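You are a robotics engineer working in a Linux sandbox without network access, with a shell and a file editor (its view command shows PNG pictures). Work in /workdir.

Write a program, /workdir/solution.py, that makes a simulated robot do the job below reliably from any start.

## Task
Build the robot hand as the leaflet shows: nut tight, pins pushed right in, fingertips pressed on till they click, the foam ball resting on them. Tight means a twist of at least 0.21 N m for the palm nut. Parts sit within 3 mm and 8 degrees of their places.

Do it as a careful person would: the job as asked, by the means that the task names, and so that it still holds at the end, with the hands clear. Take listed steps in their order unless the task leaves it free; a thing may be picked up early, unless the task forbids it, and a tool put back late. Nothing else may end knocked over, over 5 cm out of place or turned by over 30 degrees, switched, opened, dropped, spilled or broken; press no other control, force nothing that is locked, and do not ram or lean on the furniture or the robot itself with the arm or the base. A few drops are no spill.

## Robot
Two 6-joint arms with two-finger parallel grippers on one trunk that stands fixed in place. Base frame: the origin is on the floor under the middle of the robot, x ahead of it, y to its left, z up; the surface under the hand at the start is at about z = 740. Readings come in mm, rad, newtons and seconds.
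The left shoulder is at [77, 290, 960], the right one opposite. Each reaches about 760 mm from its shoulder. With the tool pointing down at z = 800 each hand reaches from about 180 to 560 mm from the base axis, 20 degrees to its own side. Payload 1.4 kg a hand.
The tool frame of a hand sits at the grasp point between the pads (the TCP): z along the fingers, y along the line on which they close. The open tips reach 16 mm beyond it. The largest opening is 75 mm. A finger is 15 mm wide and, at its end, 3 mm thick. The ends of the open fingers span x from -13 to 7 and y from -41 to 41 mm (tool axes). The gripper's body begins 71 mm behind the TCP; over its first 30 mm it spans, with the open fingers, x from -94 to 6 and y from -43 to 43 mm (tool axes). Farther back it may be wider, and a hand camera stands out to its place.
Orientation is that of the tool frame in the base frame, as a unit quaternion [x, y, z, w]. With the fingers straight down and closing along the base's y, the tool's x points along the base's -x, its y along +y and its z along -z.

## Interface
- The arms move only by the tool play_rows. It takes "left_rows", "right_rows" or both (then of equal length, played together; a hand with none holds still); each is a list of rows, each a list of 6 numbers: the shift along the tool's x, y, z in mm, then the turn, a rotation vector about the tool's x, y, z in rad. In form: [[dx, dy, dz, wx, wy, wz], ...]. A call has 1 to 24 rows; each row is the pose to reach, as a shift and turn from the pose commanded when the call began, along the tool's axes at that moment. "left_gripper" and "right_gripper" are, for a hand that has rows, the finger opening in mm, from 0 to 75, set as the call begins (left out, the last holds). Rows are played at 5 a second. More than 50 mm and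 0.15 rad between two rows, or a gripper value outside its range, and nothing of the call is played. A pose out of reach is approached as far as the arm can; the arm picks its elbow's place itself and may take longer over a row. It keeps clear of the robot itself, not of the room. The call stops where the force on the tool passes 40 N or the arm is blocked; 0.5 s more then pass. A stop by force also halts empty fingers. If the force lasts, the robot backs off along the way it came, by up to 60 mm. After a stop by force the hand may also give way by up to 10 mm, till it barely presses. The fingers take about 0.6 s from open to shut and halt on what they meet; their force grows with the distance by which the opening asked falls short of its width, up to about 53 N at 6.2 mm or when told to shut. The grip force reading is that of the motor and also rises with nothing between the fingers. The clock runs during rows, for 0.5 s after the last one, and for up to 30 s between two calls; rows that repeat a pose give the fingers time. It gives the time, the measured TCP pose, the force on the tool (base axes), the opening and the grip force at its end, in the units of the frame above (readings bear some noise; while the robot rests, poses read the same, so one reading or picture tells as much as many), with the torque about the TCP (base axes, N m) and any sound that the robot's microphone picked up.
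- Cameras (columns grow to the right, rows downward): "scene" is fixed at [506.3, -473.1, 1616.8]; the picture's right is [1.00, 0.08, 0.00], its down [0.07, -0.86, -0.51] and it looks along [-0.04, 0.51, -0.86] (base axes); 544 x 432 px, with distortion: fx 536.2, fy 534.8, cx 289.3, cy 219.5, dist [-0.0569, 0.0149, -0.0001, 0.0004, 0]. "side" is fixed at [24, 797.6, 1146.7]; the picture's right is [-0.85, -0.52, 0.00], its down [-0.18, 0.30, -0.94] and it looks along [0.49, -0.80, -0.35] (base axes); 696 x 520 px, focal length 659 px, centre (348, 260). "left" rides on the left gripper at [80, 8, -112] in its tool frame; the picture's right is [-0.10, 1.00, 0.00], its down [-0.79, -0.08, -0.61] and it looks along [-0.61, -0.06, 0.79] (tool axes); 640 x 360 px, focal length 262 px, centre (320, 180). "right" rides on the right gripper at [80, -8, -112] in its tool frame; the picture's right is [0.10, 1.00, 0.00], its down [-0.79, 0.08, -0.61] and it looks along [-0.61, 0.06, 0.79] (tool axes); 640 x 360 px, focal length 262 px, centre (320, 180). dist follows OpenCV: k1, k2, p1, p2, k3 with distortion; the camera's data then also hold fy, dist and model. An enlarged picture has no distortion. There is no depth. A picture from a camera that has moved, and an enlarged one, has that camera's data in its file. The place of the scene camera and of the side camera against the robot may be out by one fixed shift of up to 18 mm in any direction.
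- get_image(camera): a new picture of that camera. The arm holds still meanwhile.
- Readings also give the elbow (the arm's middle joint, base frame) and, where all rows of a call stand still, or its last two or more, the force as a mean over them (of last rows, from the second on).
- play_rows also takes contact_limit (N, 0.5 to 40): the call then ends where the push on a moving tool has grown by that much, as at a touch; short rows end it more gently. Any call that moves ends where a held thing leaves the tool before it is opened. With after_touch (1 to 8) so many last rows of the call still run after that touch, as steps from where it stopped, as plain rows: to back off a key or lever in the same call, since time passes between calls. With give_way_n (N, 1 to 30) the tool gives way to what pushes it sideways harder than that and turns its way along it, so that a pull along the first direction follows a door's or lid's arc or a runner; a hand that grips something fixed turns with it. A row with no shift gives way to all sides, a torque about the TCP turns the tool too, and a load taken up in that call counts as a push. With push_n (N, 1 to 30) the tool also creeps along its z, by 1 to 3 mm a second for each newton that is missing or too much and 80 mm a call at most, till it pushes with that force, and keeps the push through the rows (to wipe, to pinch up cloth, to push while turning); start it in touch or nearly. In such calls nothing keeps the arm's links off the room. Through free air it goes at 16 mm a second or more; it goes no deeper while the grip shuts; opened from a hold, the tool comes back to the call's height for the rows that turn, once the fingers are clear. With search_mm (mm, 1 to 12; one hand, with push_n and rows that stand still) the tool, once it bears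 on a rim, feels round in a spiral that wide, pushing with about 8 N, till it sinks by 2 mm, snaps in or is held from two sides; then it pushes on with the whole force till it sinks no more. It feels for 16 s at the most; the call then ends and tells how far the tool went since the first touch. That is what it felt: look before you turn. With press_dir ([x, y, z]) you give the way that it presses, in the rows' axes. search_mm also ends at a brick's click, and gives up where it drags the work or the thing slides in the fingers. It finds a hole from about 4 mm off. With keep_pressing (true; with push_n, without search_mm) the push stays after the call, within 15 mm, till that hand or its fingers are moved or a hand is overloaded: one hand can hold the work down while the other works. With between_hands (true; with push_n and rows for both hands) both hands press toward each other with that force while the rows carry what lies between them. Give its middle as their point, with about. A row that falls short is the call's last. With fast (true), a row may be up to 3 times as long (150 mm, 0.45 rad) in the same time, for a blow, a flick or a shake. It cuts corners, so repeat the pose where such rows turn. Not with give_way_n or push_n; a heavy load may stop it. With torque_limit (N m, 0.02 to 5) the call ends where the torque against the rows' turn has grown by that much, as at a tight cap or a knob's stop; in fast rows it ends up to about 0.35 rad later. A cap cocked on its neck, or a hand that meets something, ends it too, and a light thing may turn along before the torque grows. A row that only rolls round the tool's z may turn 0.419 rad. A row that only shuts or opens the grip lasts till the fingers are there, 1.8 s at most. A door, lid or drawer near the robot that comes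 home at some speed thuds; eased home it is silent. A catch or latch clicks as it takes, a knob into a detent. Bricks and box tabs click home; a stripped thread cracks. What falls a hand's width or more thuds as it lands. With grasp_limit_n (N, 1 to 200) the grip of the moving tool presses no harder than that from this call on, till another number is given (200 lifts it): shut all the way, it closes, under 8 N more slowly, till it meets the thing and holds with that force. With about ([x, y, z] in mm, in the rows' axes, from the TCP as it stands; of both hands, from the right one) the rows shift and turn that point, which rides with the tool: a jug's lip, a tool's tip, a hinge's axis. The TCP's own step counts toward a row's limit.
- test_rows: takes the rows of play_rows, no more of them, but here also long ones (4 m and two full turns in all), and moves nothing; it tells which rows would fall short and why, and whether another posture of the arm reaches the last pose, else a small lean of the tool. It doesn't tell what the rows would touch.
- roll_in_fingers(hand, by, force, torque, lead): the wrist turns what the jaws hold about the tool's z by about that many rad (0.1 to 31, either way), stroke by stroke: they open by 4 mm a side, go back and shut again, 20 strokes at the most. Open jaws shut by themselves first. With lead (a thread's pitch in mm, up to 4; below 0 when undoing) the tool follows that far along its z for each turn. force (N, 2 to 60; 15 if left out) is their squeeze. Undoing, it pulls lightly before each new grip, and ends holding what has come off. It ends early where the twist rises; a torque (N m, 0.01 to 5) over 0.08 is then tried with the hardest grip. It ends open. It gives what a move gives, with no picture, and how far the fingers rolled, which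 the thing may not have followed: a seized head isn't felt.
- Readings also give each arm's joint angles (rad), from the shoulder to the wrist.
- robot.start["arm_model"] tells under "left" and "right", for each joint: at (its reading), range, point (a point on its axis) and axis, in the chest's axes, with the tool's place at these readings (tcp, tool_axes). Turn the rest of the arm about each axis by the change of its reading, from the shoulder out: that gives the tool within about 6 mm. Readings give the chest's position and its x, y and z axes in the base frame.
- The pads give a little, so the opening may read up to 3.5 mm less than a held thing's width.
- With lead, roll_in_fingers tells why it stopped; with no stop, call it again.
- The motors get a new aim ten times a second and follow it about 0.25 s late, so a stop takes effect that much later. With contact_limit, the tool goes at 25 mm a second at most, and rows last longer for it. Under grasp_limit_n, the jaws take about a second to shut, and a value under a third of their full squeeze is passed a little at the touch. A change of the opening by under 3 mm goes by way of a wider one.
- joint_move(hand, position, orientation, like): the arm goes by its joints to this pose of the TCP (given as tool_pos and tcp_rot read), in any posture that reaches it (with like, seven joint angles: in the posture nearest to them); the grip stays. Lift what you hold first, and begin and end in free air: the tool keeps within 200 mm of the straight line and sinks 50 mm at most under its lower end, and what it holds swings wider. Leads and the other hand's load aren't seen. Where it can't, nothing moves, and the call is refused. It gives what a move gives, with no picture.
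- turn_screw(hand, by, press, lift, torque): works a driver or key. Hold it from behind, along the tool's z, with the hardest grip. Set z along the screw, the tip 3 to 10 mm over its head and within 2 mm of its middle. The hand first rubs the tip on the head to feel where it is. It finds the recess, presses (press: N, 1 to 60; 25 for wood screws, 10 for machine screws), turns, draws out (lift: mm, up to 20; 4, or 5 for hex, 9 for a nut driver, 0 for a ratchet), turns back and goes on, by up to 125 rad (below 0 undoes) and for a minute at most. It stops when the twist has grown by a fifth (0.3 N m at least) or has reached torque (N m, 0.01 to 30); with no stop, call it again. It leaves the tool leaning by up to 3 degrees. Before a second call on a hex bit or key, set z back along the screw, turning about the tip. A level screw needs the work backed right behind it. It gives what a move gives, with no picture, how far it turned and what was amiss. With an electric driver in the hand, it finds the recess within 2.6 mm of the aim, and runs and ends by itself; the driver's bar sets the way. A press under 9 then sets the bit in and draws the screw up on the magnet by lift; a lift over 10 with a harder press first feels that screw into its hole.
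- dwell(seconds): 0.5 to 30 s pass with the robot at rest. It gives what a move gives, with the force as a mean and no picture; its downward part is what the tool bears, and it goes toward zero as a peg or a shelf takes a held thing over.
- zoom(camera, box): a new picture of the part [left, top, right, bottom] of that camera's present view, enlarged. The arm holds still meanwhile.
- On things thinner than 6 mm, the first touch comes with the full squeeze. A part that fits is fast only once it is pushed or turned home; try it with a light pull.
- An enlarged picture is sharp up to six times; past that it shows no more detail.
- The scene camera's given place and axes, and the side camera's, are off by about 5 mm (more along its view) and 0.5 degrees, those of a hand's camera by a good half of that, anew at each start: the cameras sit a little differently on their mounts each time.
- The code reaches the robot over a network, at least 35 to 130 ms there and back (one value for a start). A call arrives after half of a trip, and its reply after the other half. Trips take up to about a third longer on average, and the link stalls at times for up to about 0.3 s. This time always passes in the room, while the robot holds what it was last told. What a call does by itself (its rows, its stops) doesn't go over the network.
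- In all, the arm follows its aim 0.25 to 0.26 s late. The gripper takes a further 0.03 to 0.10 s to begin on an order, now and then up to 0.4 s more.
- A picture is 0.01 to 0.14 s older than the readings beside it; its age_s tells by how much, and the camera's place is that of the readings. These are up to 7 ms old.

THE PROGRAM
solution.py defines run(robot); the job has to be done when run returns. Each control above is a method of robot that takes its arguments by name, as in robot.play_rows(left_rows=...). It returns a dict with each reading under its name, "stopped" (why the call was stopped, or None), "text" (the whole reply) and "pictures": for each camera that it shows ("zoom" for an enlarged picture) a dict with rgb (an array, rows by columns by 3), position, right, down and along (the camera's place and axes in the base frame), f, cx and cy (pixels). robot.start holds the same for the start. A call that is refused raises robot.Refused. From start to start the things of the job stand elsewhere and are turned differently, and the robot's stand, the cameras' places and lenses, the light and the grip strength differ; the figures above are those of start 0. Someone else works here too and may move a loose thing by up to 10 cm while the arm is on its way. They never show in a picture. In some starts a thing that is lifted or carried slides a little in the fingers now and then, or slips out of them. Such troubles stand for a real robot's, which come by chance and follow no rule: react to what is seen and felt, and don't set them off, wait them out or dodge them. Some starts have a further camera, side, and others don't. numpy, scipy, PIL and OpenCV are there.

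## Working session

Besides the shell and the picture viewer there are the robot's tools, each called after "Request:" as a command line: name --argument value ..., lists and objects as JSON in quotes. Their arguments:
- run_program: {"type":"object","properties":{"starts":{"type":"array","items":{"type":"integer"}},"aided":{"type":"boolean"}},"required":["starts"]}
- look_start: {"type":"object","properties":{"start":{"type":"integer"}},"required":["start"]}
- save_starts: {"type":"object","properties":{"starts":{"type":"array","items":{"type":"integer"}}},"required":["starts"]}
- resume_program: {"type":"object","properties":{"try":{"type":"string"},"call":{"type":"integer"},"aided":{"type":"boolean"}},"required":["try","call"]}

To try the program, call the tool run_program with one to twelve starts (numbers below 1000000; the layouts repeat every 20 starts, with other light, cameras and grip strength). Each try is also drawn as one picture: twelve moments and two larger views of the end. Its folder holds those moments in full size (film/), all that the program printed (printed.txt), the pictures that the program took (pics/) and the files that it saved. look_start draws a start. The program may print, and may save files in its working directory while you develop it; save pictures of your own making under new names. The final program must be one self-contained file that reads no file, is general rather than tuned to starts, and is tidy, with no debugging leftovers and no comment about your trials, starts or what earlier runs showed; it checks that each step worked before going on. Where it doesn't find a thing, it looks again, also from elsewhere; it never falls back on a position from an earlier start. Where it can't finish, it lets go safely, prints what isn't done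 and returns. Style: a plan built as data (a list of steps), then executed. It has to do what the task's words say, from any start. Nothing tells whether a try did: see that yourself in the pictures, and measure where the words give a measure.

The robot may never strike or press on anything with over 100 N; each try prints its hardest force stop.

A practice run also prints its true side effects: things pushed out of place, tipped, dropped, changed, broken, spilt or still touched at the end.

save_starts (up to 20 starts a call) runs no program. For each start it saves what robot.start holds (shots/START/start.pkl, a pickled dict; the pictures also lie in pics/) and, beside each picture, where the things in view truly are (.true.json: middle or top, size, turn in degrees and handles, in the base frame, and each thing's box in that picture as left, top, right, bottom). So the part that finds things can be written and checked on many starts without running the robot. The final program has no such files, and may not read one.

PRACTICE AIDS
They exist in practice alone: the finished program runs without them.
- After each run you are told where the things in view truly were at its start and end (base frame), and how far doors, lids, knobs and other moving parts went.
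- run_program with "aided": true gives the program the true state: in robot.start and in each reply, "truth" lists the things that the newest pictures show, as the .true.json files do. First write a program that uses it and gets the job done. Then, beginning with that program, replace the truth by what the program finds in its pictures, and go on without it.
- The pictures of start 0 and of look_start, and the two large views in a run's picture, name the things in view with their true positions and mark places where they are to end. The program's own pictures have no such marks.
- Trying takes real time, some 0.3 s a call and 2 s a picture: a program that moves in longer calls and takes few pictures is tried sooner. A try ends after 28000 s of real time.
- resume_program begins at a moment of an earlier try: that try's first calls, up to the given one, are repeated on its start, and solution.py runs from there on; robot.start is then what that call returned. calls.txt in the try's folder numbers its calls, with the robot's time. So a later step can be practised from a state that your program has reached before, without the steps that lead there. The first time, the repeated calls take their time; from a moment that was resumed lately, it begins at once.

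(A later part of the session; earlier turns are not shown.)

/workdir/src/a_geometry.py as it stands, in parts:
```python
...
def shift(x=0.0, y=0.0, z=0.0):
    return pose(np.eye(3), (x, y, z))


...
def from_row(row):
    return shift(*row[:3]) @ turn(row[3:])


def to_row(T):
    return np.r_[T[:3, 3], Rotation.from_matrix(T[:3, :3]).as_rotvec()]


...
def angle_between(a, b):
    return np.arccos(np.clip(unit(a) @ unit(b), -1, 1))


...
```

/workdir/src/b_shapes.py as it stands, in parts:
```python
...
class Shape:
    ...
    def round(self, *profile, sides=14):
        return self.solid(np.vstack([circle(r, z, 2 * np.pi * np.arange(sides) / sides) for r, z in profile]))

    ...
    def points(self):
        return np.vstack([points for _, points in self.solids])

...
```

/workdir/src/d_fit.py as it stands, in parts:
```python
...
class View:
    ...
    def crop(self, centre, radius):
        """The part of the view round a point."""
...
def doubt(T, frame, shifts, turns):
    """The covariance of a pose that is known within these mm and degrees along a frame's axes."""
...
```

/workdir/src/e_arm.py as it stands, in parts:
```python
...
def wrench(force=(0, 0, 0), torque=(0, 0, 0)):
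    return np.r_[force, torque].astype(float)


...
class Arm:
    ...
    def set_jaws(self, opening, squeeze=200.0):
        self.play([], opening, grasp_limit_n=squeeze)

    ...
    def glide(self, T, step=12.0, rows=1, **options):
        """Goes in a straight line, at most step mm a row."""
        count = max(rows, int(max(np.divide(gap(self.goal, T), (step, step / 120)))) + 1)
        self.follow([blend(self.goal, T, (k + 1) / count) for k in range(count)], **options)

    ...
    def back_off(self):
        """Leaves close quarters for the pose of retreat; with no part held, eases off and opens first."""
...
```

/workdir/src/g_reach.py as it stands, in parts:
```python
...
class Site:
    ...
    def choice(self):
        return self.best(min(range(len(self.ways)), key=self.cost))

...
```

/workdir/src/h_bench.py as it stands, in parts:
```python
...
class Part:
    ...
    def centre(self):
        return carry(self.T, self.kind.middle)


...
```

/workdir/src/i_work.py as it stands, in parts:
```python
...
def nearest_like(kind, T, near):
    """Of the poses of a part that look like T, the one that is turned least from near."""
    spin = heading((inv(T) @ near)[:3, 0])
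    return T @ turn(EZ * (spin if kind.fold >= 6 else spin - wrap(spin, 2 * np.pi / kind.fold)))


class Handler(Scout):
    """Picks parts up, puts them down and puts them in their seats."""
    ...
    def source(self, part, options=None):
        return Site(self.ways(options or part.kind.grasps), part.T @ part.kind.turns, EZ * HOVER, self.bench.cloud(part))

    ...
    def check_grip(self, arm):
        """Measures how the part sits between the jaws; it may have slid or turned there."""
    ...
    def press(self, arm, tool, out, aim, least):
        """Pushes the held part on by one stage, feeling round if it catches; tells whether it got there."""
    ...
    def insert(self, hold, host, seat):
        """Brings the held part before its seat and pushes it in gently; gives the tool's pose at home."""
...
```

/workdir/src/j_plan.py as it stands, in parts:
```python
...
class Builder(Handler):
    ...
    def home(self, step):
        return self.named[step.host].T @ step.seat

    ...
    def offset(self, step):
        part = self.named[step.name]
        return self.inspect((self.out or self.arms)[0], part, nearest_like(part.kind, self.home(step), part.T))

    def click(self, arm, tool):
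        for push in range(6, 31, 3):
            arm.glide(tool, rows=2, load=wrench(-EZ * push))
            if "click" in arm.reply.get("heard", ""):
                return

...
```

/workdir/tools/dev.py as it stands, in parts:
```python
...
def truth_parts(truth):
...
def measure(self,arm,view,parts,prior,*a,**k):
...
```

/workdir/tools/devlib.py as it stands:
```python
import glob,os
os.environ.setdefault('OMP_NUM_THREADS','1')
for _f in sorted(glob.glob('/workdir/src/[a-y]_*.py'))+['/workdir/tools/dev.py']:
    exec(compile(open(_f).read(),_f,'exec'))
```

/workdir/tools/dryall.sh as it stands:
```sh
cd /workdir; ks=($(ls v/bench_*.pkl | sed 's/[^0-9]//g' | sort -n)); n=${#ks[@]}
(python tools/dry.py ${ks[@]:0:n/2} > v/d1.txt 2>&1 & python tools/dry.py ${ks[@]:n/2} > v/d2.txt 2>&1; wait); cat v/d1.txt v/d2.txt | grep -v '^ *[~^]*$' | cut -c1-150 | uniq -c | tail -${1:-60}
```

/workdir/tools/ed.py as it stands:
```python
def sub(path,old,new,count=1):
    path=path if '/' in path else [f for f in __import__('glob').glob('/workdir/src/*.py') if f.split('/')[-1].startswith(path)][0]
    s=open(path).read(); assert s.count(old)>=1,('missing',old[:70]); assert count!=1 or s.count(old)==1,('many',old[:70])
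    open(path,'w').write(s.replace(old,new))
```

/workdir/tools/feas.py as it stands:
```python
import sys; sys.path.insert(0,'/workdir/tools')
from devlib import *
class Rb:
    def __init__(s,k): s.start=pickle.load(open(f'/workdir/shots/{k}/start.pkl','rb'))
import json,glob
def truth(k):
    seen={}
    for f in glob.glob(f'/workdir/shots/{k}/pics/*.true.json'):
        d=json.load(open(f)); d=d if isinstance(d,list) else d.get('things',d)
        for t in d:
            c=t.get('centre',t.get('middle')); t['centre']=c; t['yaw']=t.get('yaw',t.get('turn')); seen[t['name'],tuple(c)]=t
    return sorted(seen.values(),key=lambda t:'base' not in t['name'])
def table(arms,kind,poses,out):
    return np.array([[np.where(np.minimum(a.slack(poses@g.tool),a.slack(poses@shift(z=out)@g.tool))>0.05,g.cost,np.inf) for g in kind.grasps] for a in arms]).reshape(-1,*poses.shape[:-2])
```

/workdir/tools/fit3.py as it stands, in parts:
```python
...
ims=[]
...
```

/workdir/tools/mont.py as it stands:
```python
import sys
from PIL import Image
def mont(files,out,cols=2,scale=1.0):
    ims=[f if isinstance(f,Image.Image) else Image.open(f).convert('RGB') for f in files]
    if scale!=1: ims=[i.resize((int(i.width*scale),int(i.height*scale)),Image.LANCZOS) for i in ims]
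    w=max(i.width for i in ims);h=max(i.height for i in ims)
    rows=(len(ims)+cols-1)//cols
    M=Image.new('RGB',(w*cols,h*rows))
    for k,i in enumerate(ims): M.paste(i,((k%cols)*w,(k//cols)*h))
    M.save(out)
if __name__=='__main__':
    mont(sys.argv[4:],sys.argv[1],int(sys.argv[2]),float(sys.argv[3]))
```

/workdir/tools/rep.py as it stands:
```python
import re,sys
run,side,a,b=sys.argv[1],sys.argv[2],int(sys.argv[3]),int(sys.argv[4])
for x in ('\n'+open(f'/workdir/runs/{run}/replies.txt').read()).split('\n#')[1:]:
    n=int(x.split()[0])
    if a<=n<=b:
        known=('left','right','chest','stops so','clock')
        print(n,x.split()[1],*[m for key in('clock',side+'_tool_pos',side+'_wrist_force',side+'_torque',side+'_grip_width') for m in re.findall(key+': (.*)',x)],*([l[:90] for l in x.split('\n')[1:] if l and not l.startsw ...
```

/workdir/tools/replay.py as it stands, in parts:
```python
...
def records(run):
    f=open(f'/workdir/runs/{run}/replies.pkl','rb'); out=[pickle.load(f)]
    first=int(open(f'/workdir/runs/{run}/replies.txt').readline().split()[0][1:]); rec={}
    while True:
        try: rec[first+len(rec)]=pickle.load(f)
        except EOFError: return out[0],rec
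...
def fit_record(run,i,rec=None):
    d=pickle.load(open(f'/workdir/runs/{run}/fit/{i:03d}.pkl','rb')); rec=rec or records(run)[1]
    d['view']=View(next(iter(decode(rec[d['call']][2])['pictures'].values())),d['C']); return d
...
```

View /workdir/v/m.jpg

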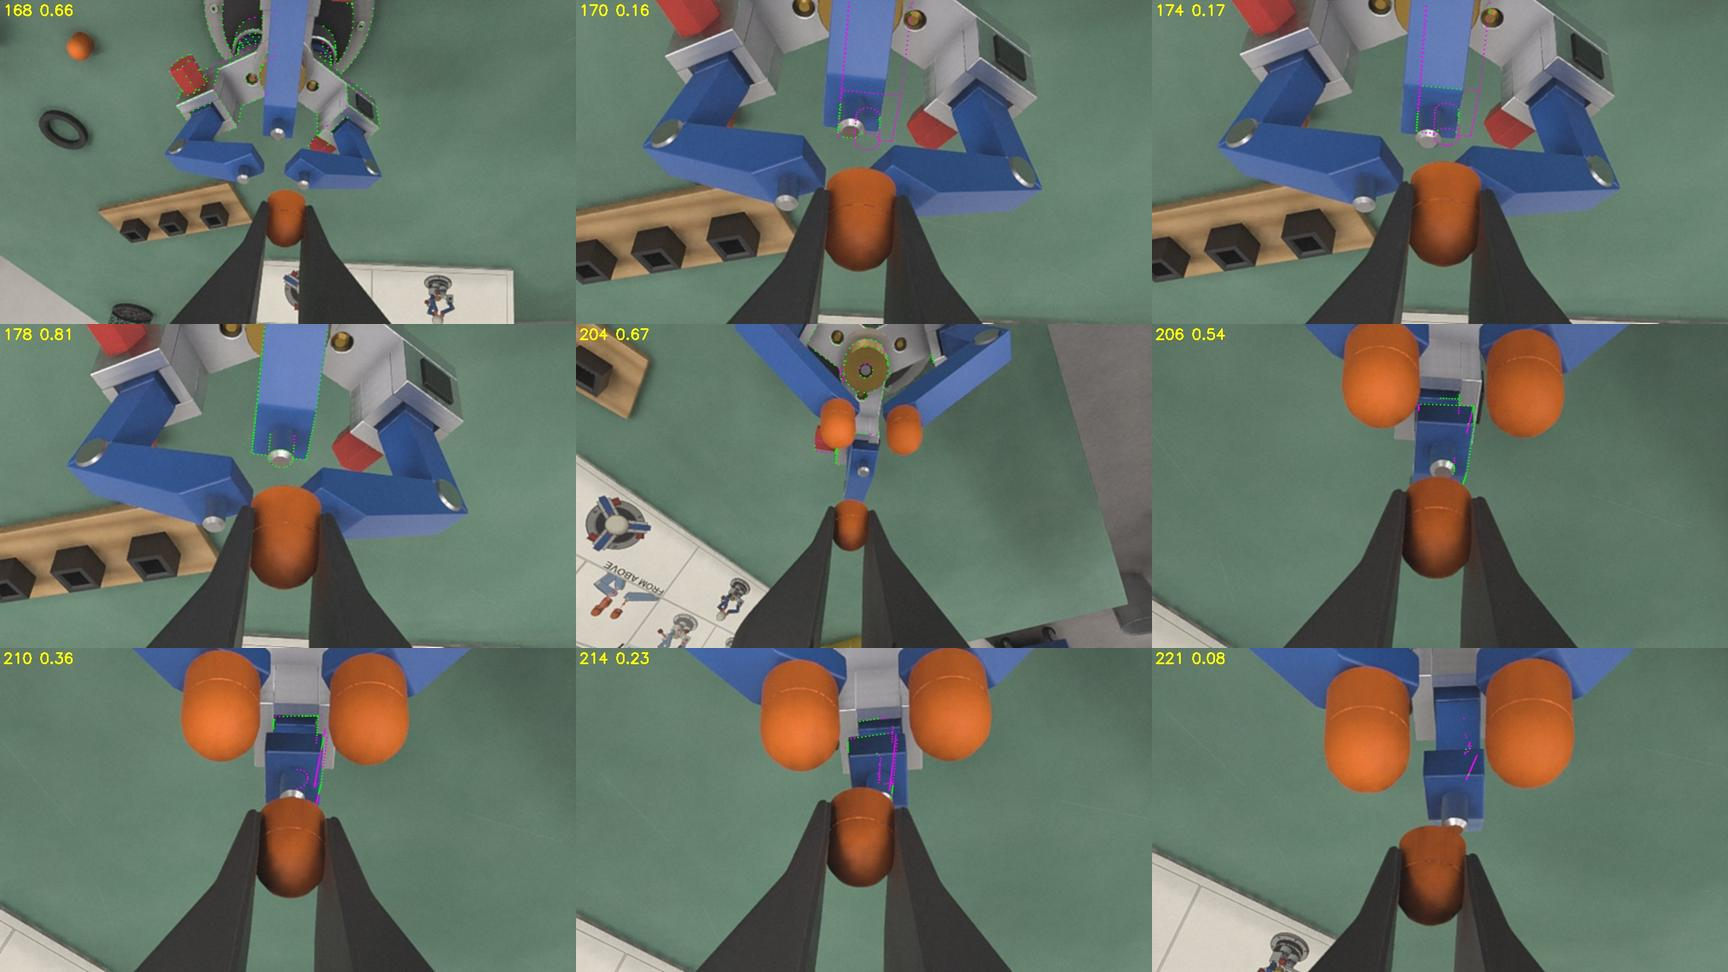

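```bash
cd /workdir && python tools/rep.py 021_start0 right 535 541; python tools/rep.py 021_start0 left 618 621;  python tools/rep.py 021_start0 right 683 688; python tools/rep.py 021_start0 right 766 779; python - <<'EOF'
import sys; sys.path.insert(0,'tools')
from fit3 import *
rec=records('021_start0')[1]
for i in (30,32,79,81,128,130,147,149):
    d=fit_record('021_start0',i,rec); v=d['view']
    p=d['parts'][0] if d['parts'][0].kind is PIN else min((p for p in d['all'] if p.kind is PIN),key=lambda p:np.linalg.norm(p.centre-d['tool'][:3,3]))
    c=v.crop(p.T[:3,3],18); im=Image.fromarray(c.rgb); ims.append(im.resize((400,400*im.height//im.width),Image.BICUBIC))
mont(ims,'v/a.png',4)
EOF
```

```text
535 play_rows 868.2 [279.8, 2.7, 844.6] [0.5, 0.9, 1.2] [0.01, -0.03, -0.02] 75.0
536 play_rows 869.1 [278.3, 0.9, 840.7] [1.0, 1.4, 0.4] [-0.05, -0.02, -0.02] 75.0
537 play_rows 869.9 [277.8, 1.9, 841.5] [-0.9, -0.3, -0.8] [0.0, -0.01, 0.0] 75.0
538 play_rows 870.7 [278.3, 3.9, 842.3] [0.3, -0.5, 0.0] [-0.02, -0.01, 0.03] 75.0
539 play_rows 876.3 [276.7, 0.0, 843.0] [-0.9, 0.3, -0.1] [0.12, -0.03, 0.02] 46.4
540 play_rows 877.5 [277.6, -1.1, 843.3] [0.0, -0.7, -0.4] [0.17, -0.08, -0.01] 46.4
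541 play_rows 878.5 [277.6, -1.1, 843.8] [-0.2, -0.8, -0.1] [0.02, -0.04, 0.03] 75.0
618 play_rows 1003.6 [323.2, -89.5, 854.6] [0.5, 1.1, 0.0] [0.03, 0.0, 0.03] 75.0
619 play_rows 1009.2 [324.9, -88.9, 852.3] [1.2, 1.3, 0.0] [0.01, 0.14, 0.04] 46.4
620 play_rows 1010.4 [325.5, -88.5, 852.2] [2.3, -1.0, 0.1] [-0.02, 0.16, -0.03] 46.4
621 play_rows 1011.4 [325.4, -88.5, 852.2] [0.2, 0.7, 0.6] [0.04, 0.01, -0.03] 75.0
683 play_rows 1109.3 [372.0, 13.0, 848.0] [-0.8, -0.7, 0.1] [0.0, -0.01, 0.03] 75.0
684 play_rows 1110.2 [371.0, 11.6, 844.5] [-0.8, -0.9, 0.4] [0.02, -0.02, -0.04] 75.0
685 play_rows 1111.0 [371.3, 12.7, 844.1] [0.4, -1.4, -0.5] [0.01, -0.02, -0.02] 75.0
686 play_rows 1111.8 [370.7, 11.9, 842.7] [-0.3, -1.6, -1.1] [0.0, -0.01, -0.01] 75.0
687 play_rows 1117.4 [368.3, 13.2, 842.5] [-0.8, -0.3, -1.0] [-0.15, -0.1, -0.06] 46.5
688 play_rows 1118.6 [368.2, 13.3, 842.6] [-1.2, -0.9, -1.6] [-0.11, -0.14, 0.02] 46.5
766 play_rows 1249.1 [309.8, -11.1, 931.4] [1.3, 0.1, 3.0] [0.01, -0.01, 0.05] 14.6
767 play_rows 1253.7 [310.3, -11.3, 930.2] [0.8, -1.1, 3.7] [0.01, -0.03, -0.02] 14.6
768 zoom
769 play_rows 1254.9 [310.6, -11.4, 928.1] [0.8, -0.3, 5.4] [0.0, -0.02, -0.03] 14.6
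770 play_rows 1255.9 [310.2, -11.3, 925.0] [1.5, -0.2, 6.7] [0.04, -0.05, 0.0] 14.6 heard: snap
771 play_rows 1256.9 [310.6, -11.5, 924.5] [1.2, 0.6, 10.8] [-0.03, -0.03, -0.01] 14.6
772 play_rows 1257.9 [310.2, -11.4, 924.0] [0.3, -0.1, 14.1] [0.03, -0.02, 0.03] 14.6
773 play_rows 1259.1 [309.9, -11.8, 923.5] [-1.1, -1.5, 15.5] [0.05, -0.01, 0.01] 14.6
774 play_rows 1260.1 [310.8, -12.5, 923.2] [0.7, 0.4, 19.1] [0.04, 0.01, -0.01] 14.6
775 play_rows 1261.2 [310.0, -12.7, 922.3] [0.4, -1.6, 22.1] [0.04, 0.02, 0.0] 14.6
776 play_rows 1262.2 [310.0, -15.1, 920.8] [-0.9, -0.4, 24.0] [0.07, -0.05, 0.0] 14.6
777 play_rows 1263.2 [309.2, -15.6, 916.8] [0.3, 0.7, 24.7] [0.08, -0.03, -0.02] 14.6
778 play_rows 1264.4 [311.6, -12.3, 925.6] [-1.7, -1.1, 0.4] [0.03, -0.09, 0.0] 14.6
779 play_rows 1265.4 [312.0, -13.3, 921.6] [0.2, -0.2, 0.5] [0.02, 0.01, -0.03] 35.6
```

View /workdir/v/a.png

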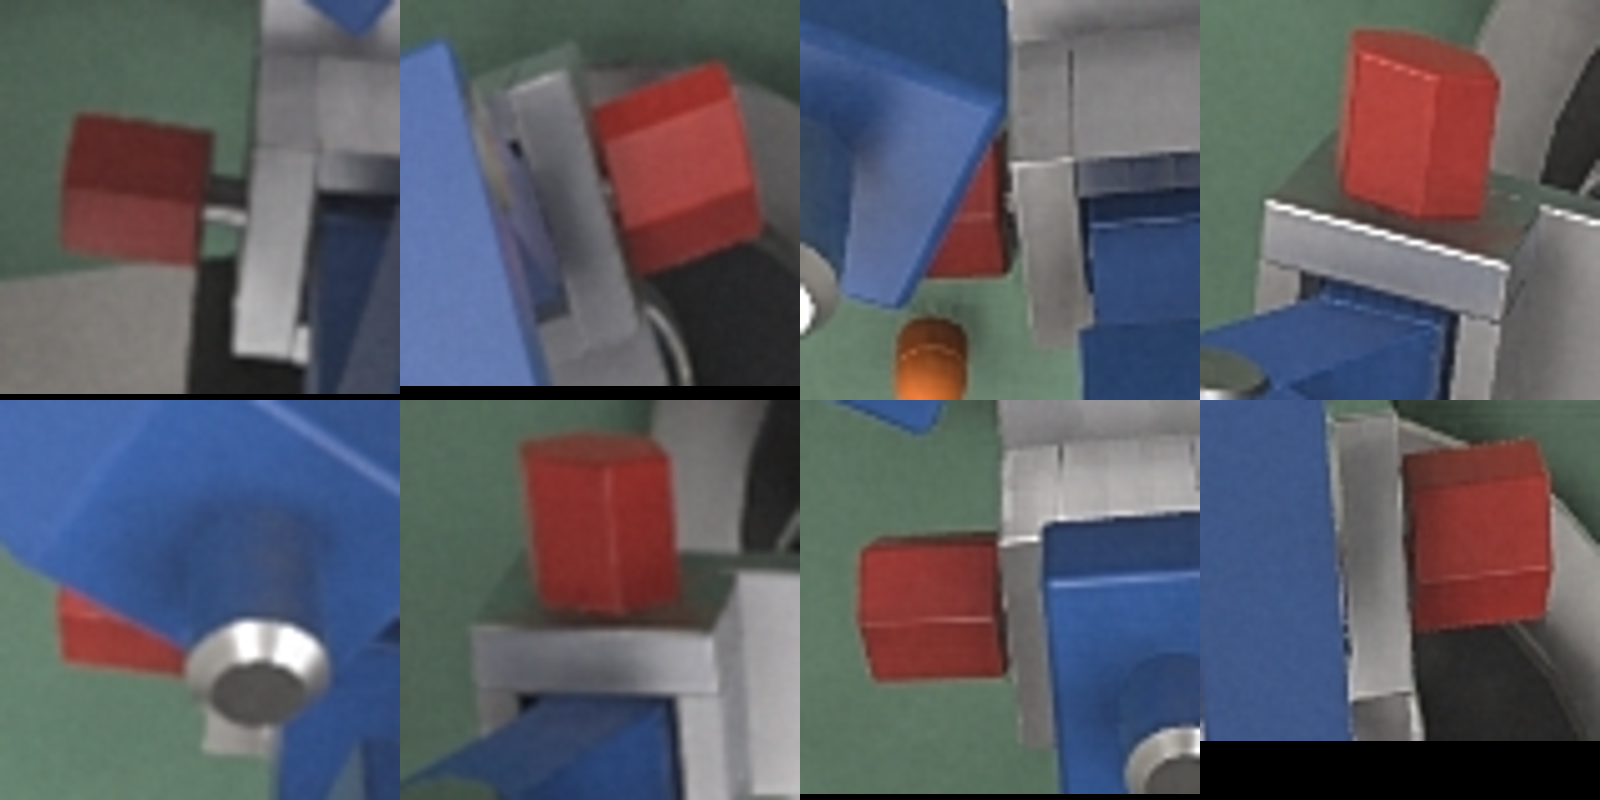

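```bash
cd /workdir && python - <<'EOF'
import sys; sys.path.insert(0,'tools')
from ed import sub
sub('h_','change = T @ inv(part.T)','change = from_row(to_row(T @ inv(part.T)))')
sub('e_','self.retreat, self.clear, self.halted = None, 75.0, False','self.retreat, self.clear, self.halted, self.heard = None, 75.0, False, ""')
sub('e_','''            self.sent = chunk[-1]
''','''            self.sent, self.heard = chunk[-1], self.heard + str(self.reply.get("heard", ""))
''')
sub('i_','''        prior = Fit(host.T, doubt(host.T, shift(*mouth), 0.7, 0.3))
        if host.kind is FINGER:
            prior.doubt += doubt(host.T, host.T @ shift(z=14), 0.2, (0.7, 1, 0.5))
        group = [host, *(p for p in self.bench.body if p is not host and host.kind is not FINGER)]
        fit = self.bench.measure(arm, view, group, prior)
        return''','''        prior = Fit(host.T, doubt(host.T, shift(*mouth), 0.7, 0.3))
        if host.kind is FINGER:
            prior.doubt += doubt(host.T, host.T @ shift(z=14), 0.2, (1, 2, 0.5))
            fit = self.bench.measure(arm, view, [host], prior, 7)
        else:
            fit = self.bench.measure(arm, view, [host, *(p for p in self.bench.body if p is not host)], prior)
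        return''')
sub('i_','''            if (arm.T - tool)[:3, 3] @ out < least:
                return True
        return False
''','''            beside, short = np.split((arm.T - tool)[:3, 3] @ across[:3, :3], [2])
            if short < least:
                return np.linalg.norm(beside) < 5
        return False

    def push_home(self, arm, tool, home):
        """The last push. Tells whether the part is seen at home or, if it is a fingertip, heard to snap on."""
        part, out = arm.held, home[:3, 2]
        if part.kind is TIP:
            for push in (6, 9, 12, 15, 18):
                arm.glide(tool, rows=2, load=wrench(-out * push))
                if "snap" in arm.heard or "click" in arm.heard:
                    arm.glide(tool, rows=2, load=wrench(-out * (push + 3)))
                    return True
            return False
        arm.glide(tool, rows=2, load=wrench(-out * part.kind.pushes[-1]))
        self.check_grip(arm)
        return (inv(home) @ part.T)[2, 3] < part.kind.stages[-1][1] + 1 and angle_between(part.T[:3, 2], out) < 10 * DEG
''')
sub('i_','''            if all(self.press(arm, tool, out, *stage) for stage in kind.stages):
                self.check_grip(arm)
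                if (inv(home) @ part.T)[2, 3] < kind.stages[-1][1] + 1 and angle_between(part.T[:3, 2], out) < 10 * DEG:
                    return tool
''','''            if all(self.press(arm, tool, out, *stage) for stage in kind.stages) and self.push_home(arm, tool, home):
                return tool
''')
sub('i_','''        arm.retreat, arm.clear = arm.goal, hold.opening
        for nudge''','''        arm.retreat, arm.clear, arm.heard = arm.goal, hold.opening, ""
        for nudge''')
sub('j_','''            if step.kind is TIP:
                self.click(arm, tool)
            arm.back_off()
        if self.offset''','''            arm.back_off()
        if step.kind is not TIP and self.offset''')
sub('j_','''    def click(self, arm, tool):
        for push in range(6, 31, 3):
            arm.glide(tool, rows=2, load=wrench(-EZ * push))
            if "click" in arm.reply.get("heard", ""):
                return

''','')
sub('j_','shift(z=102)','shift(z=106.5)')
sub('j_','shift(53, -14.5, 21)','shift(53, -15.4, 21)')
sub('c_','depth=28, stages=((24, 24.5), (15, 17), (1, 9)), pushes=(1.2, 2.5)','depth=27, stages=((23, 23.5), (14, 16), (0, 8)), pushes=(1.2, 2.8)')
sub('c_','shift(5, 0, -5) @ QUARTER, 45)','shift(6, 0, -5) @ QUARTER, 47)')
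sub('j_','''            hold.arm.set_jaws(0, 25)
            hold.arm.back_off()
        if self.offset(step) > 1.2:''','''            hold.arm.set_jaws(0)
            beyond = hold.arm.width + 1 - hold.grasp.width
            hold.arm.back_off()
            if abs(beyond) < 0.7:
                pin.T = nearest_like(PIN, self.home(step), pin.T)
                return
        if self.offset(step) > 1:''')
EOF
bash tools/dryall.sh
```

```text
      1 0 left 0 calls 401 looks 138 t 729 cpu 42
      1 stand the wrist base within reach: no way to put the motor aside
      1 1 left 23 calls 0 looks 0 t 0 cpu 3
      1     put_aside < set_base < work
      1 2 left 0 calls 404 looks 140 t 752 cpu 42
      1 3 left 0 calls 397 looks 140 t 719 cpu 33
      1    lag (np.float64(72.78507759071542), np.float64(0.23341144053428847))
      1    lag (np.float64(73.2935680548063), np.float64(0.22863438720894833))
      1 5 left 0 calls 399 looks 138 t 712 cpu 28
      1 6 left 0 calls 401 looks 138 t 723 cpu 37
      1 put the second finger on the palm plate: no grasp takes the finger to its place
      1 7 left 13 calls 156 looks 57 t 269 cpu 16
      1     fetch < mount < mount_finger < work
      1 8 left 0 calls 429 looks 144 t 775 cpu 39
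      1 10 left 0 calls 411 looks 143 t 752 cpu 42
      1 11 left 0 calls 411 looks 141 t 740 cpu 37
```

```bash
cd /workdir && python - <<'EOF'
import sys; sys.path.insert(0,'tools')
from feas import *
for k in range(20):
    r=Rb(k); w=Handler(r); w.bench.parts=truth_parts(truth(k)); w.bench.parts[0].built=True
    out=[]
    for p in w.bench.parts:
        h=w.source(p).choice(); d=min(np.linalg.norm(a.chain.foot-p.centre[:2]) for a in w.arms)
        if h is None or h.cost>0.35: out.append(f'{p.kind.name} {p.centre[:2].round()} d={d:.0f} '+('NONE' if h is None else f'{h.cost:.2f} lean {angle_between((h.T@h.grasp.tool)[:3,2],-EZ)/DEG:.0f}'))
    print(k,len(w.bench.parts),w.arms[0].chain.points[0],'; '.join(out))
a=w.arms[0]; print(a.chain.low,a.chain.high,a.chain.offset,a.chain.upper,a.chain.fore,a.chain.drop,a.chain.wrist,a.chain.points[1])
EOF
```

```text
0 16 [ 60.  300.  919.1] 
1 16 [ 59.9 300.1 919. ] motor [797. 188.] d=746 NONE
2 16 [ 59.9 300.1 919.2] 
3 16 [ 60.  300.1 919.1] 
4 16 [ 60.  300.  919.1] 
5 16 [ 60.  300.1 919. ] 
6 16 [ 60.  299.9 919.2] 
7 16 [ 60.1 300.1 919.2] 
8 16 [ 59.9 300.  919.1] pin [222. 106.] d=253 1.40 lean 33
9 16 [ 60. 300. 919.] 
10 16 [ 59.9 300.  919.1] 
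11 16 [ 60.  299.9 919.1] 
12 16 [ 60.  299.9 919.1] 
13 16 [ 60.1 300.  919.1] 
14 16 [ 59.8 300.1 919. ] 
15 16 [ 60.1 300.1 919.3] 
16 16 [ 60.  300.  919.2] 
17 16 [ 60.1 300.1 919.2] 
18 16 [ 59.9 300.  918.9] 
19 16 [ 60.  300.  919.2] pin [211.  40.] d=301 NONE
[-2.6 -1.5  0.  -1.5  0.  -2.1] [3.  2.1 3.1 1.5 3.1 2.1] 20.021238722916227 264.0027461978378 252.26781403896928 74.01954385102381 [ -44.    -0.  -166.3] [ 79.9 297.8 960.1]
```

```bash
cd /workdir && ls shots/1/pics shots/19/pics; python tools/mont.py v/a.png 2 1.3 shots/1/pics/000_scene.png shots/19/pics/000_scene.png $(ls shots/1/pics/*side.png shots/19/pics/*side.png shots/0/pics/*side.png 2>/dev/null | head -2); python - <<'EOF'
import sys; sys.path.insert(0,'tools')
from feas import *
print([t for t in truth(1) if 'motor' in t['name']]); print([t for t in truth(19) if 'pin' in t['name']])
EOF
```

```text
shots/1/pics:
000_left.json
000_left.png
000_left.true.json
000_right.json
000_right.png
000_right.true.json
000_scene.json
000_scene.png
000_scene.true.json
000_side.json
000_side.png
000_side.true.json

shots/19/pics:
000_left.json
000_left.png
000_left.true.json
000_right.json
000_right.png
000_right.true.json
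000_scene.json
000_scene.png
000_scene.true.json
000_side.json
000_side.png
000_side.true.json
[{'name': 'finger motor', 'centre': [597.0, -92.0, 764.0], 'size': [26.0, 26.0, 49.0], 'yaw': -58.0, 'tilt': 0, 'foot_top_z': [740.0, 789.0], 'box': [258, 228, 266, 251]}, {'name': 'finger motor', 'centre': [585.0, -6.0, 764.0], 'size': [26.0, 26.0, 49.0], 'yaw': 117.0, 'tilt': 0, 'foot_top_z': [740.0, 789.0], 'box': [291, 222, 306, 247]}, {'name': 'finger motor', 'centre': [797.0, 188.0, 764.0], 'size': [26.0, 26.0, 49.0], 'yaw': -94.0, 'tilt': 0, 'foot_top_z': [740.0, 789.0]}]
[{'name': 'knuckle pin', 'centre': [358.0, 108.0, 748.0], 'size': [18.0, 16.0, 44.0], 'yaw': -86.0, 'tilt': 90, 'foot_top_z': [740.0, 756.0], 'box': [197, 96, 219, 127]}, {'name': 'knuckle pin', 'centre': [211.0, 40.0, 748.0], 'size': [18.0, 16.0, 44.0], 'yaw': -88.0, 'tilt': 90, 'foot_top_z': [740.0, 756.0], 'box': [93, 0, 109, 19]}, {'name': 'knuckle pin', 'centre': [275.0, 22.0, 748.0], 'size': [18.0, 16.0, 44.0], 'yaw': -108.0, 'tilt': 90, 'foot_top_z': [740.0, 756.0], 'box': [102, 38, 124, 78]}]
```

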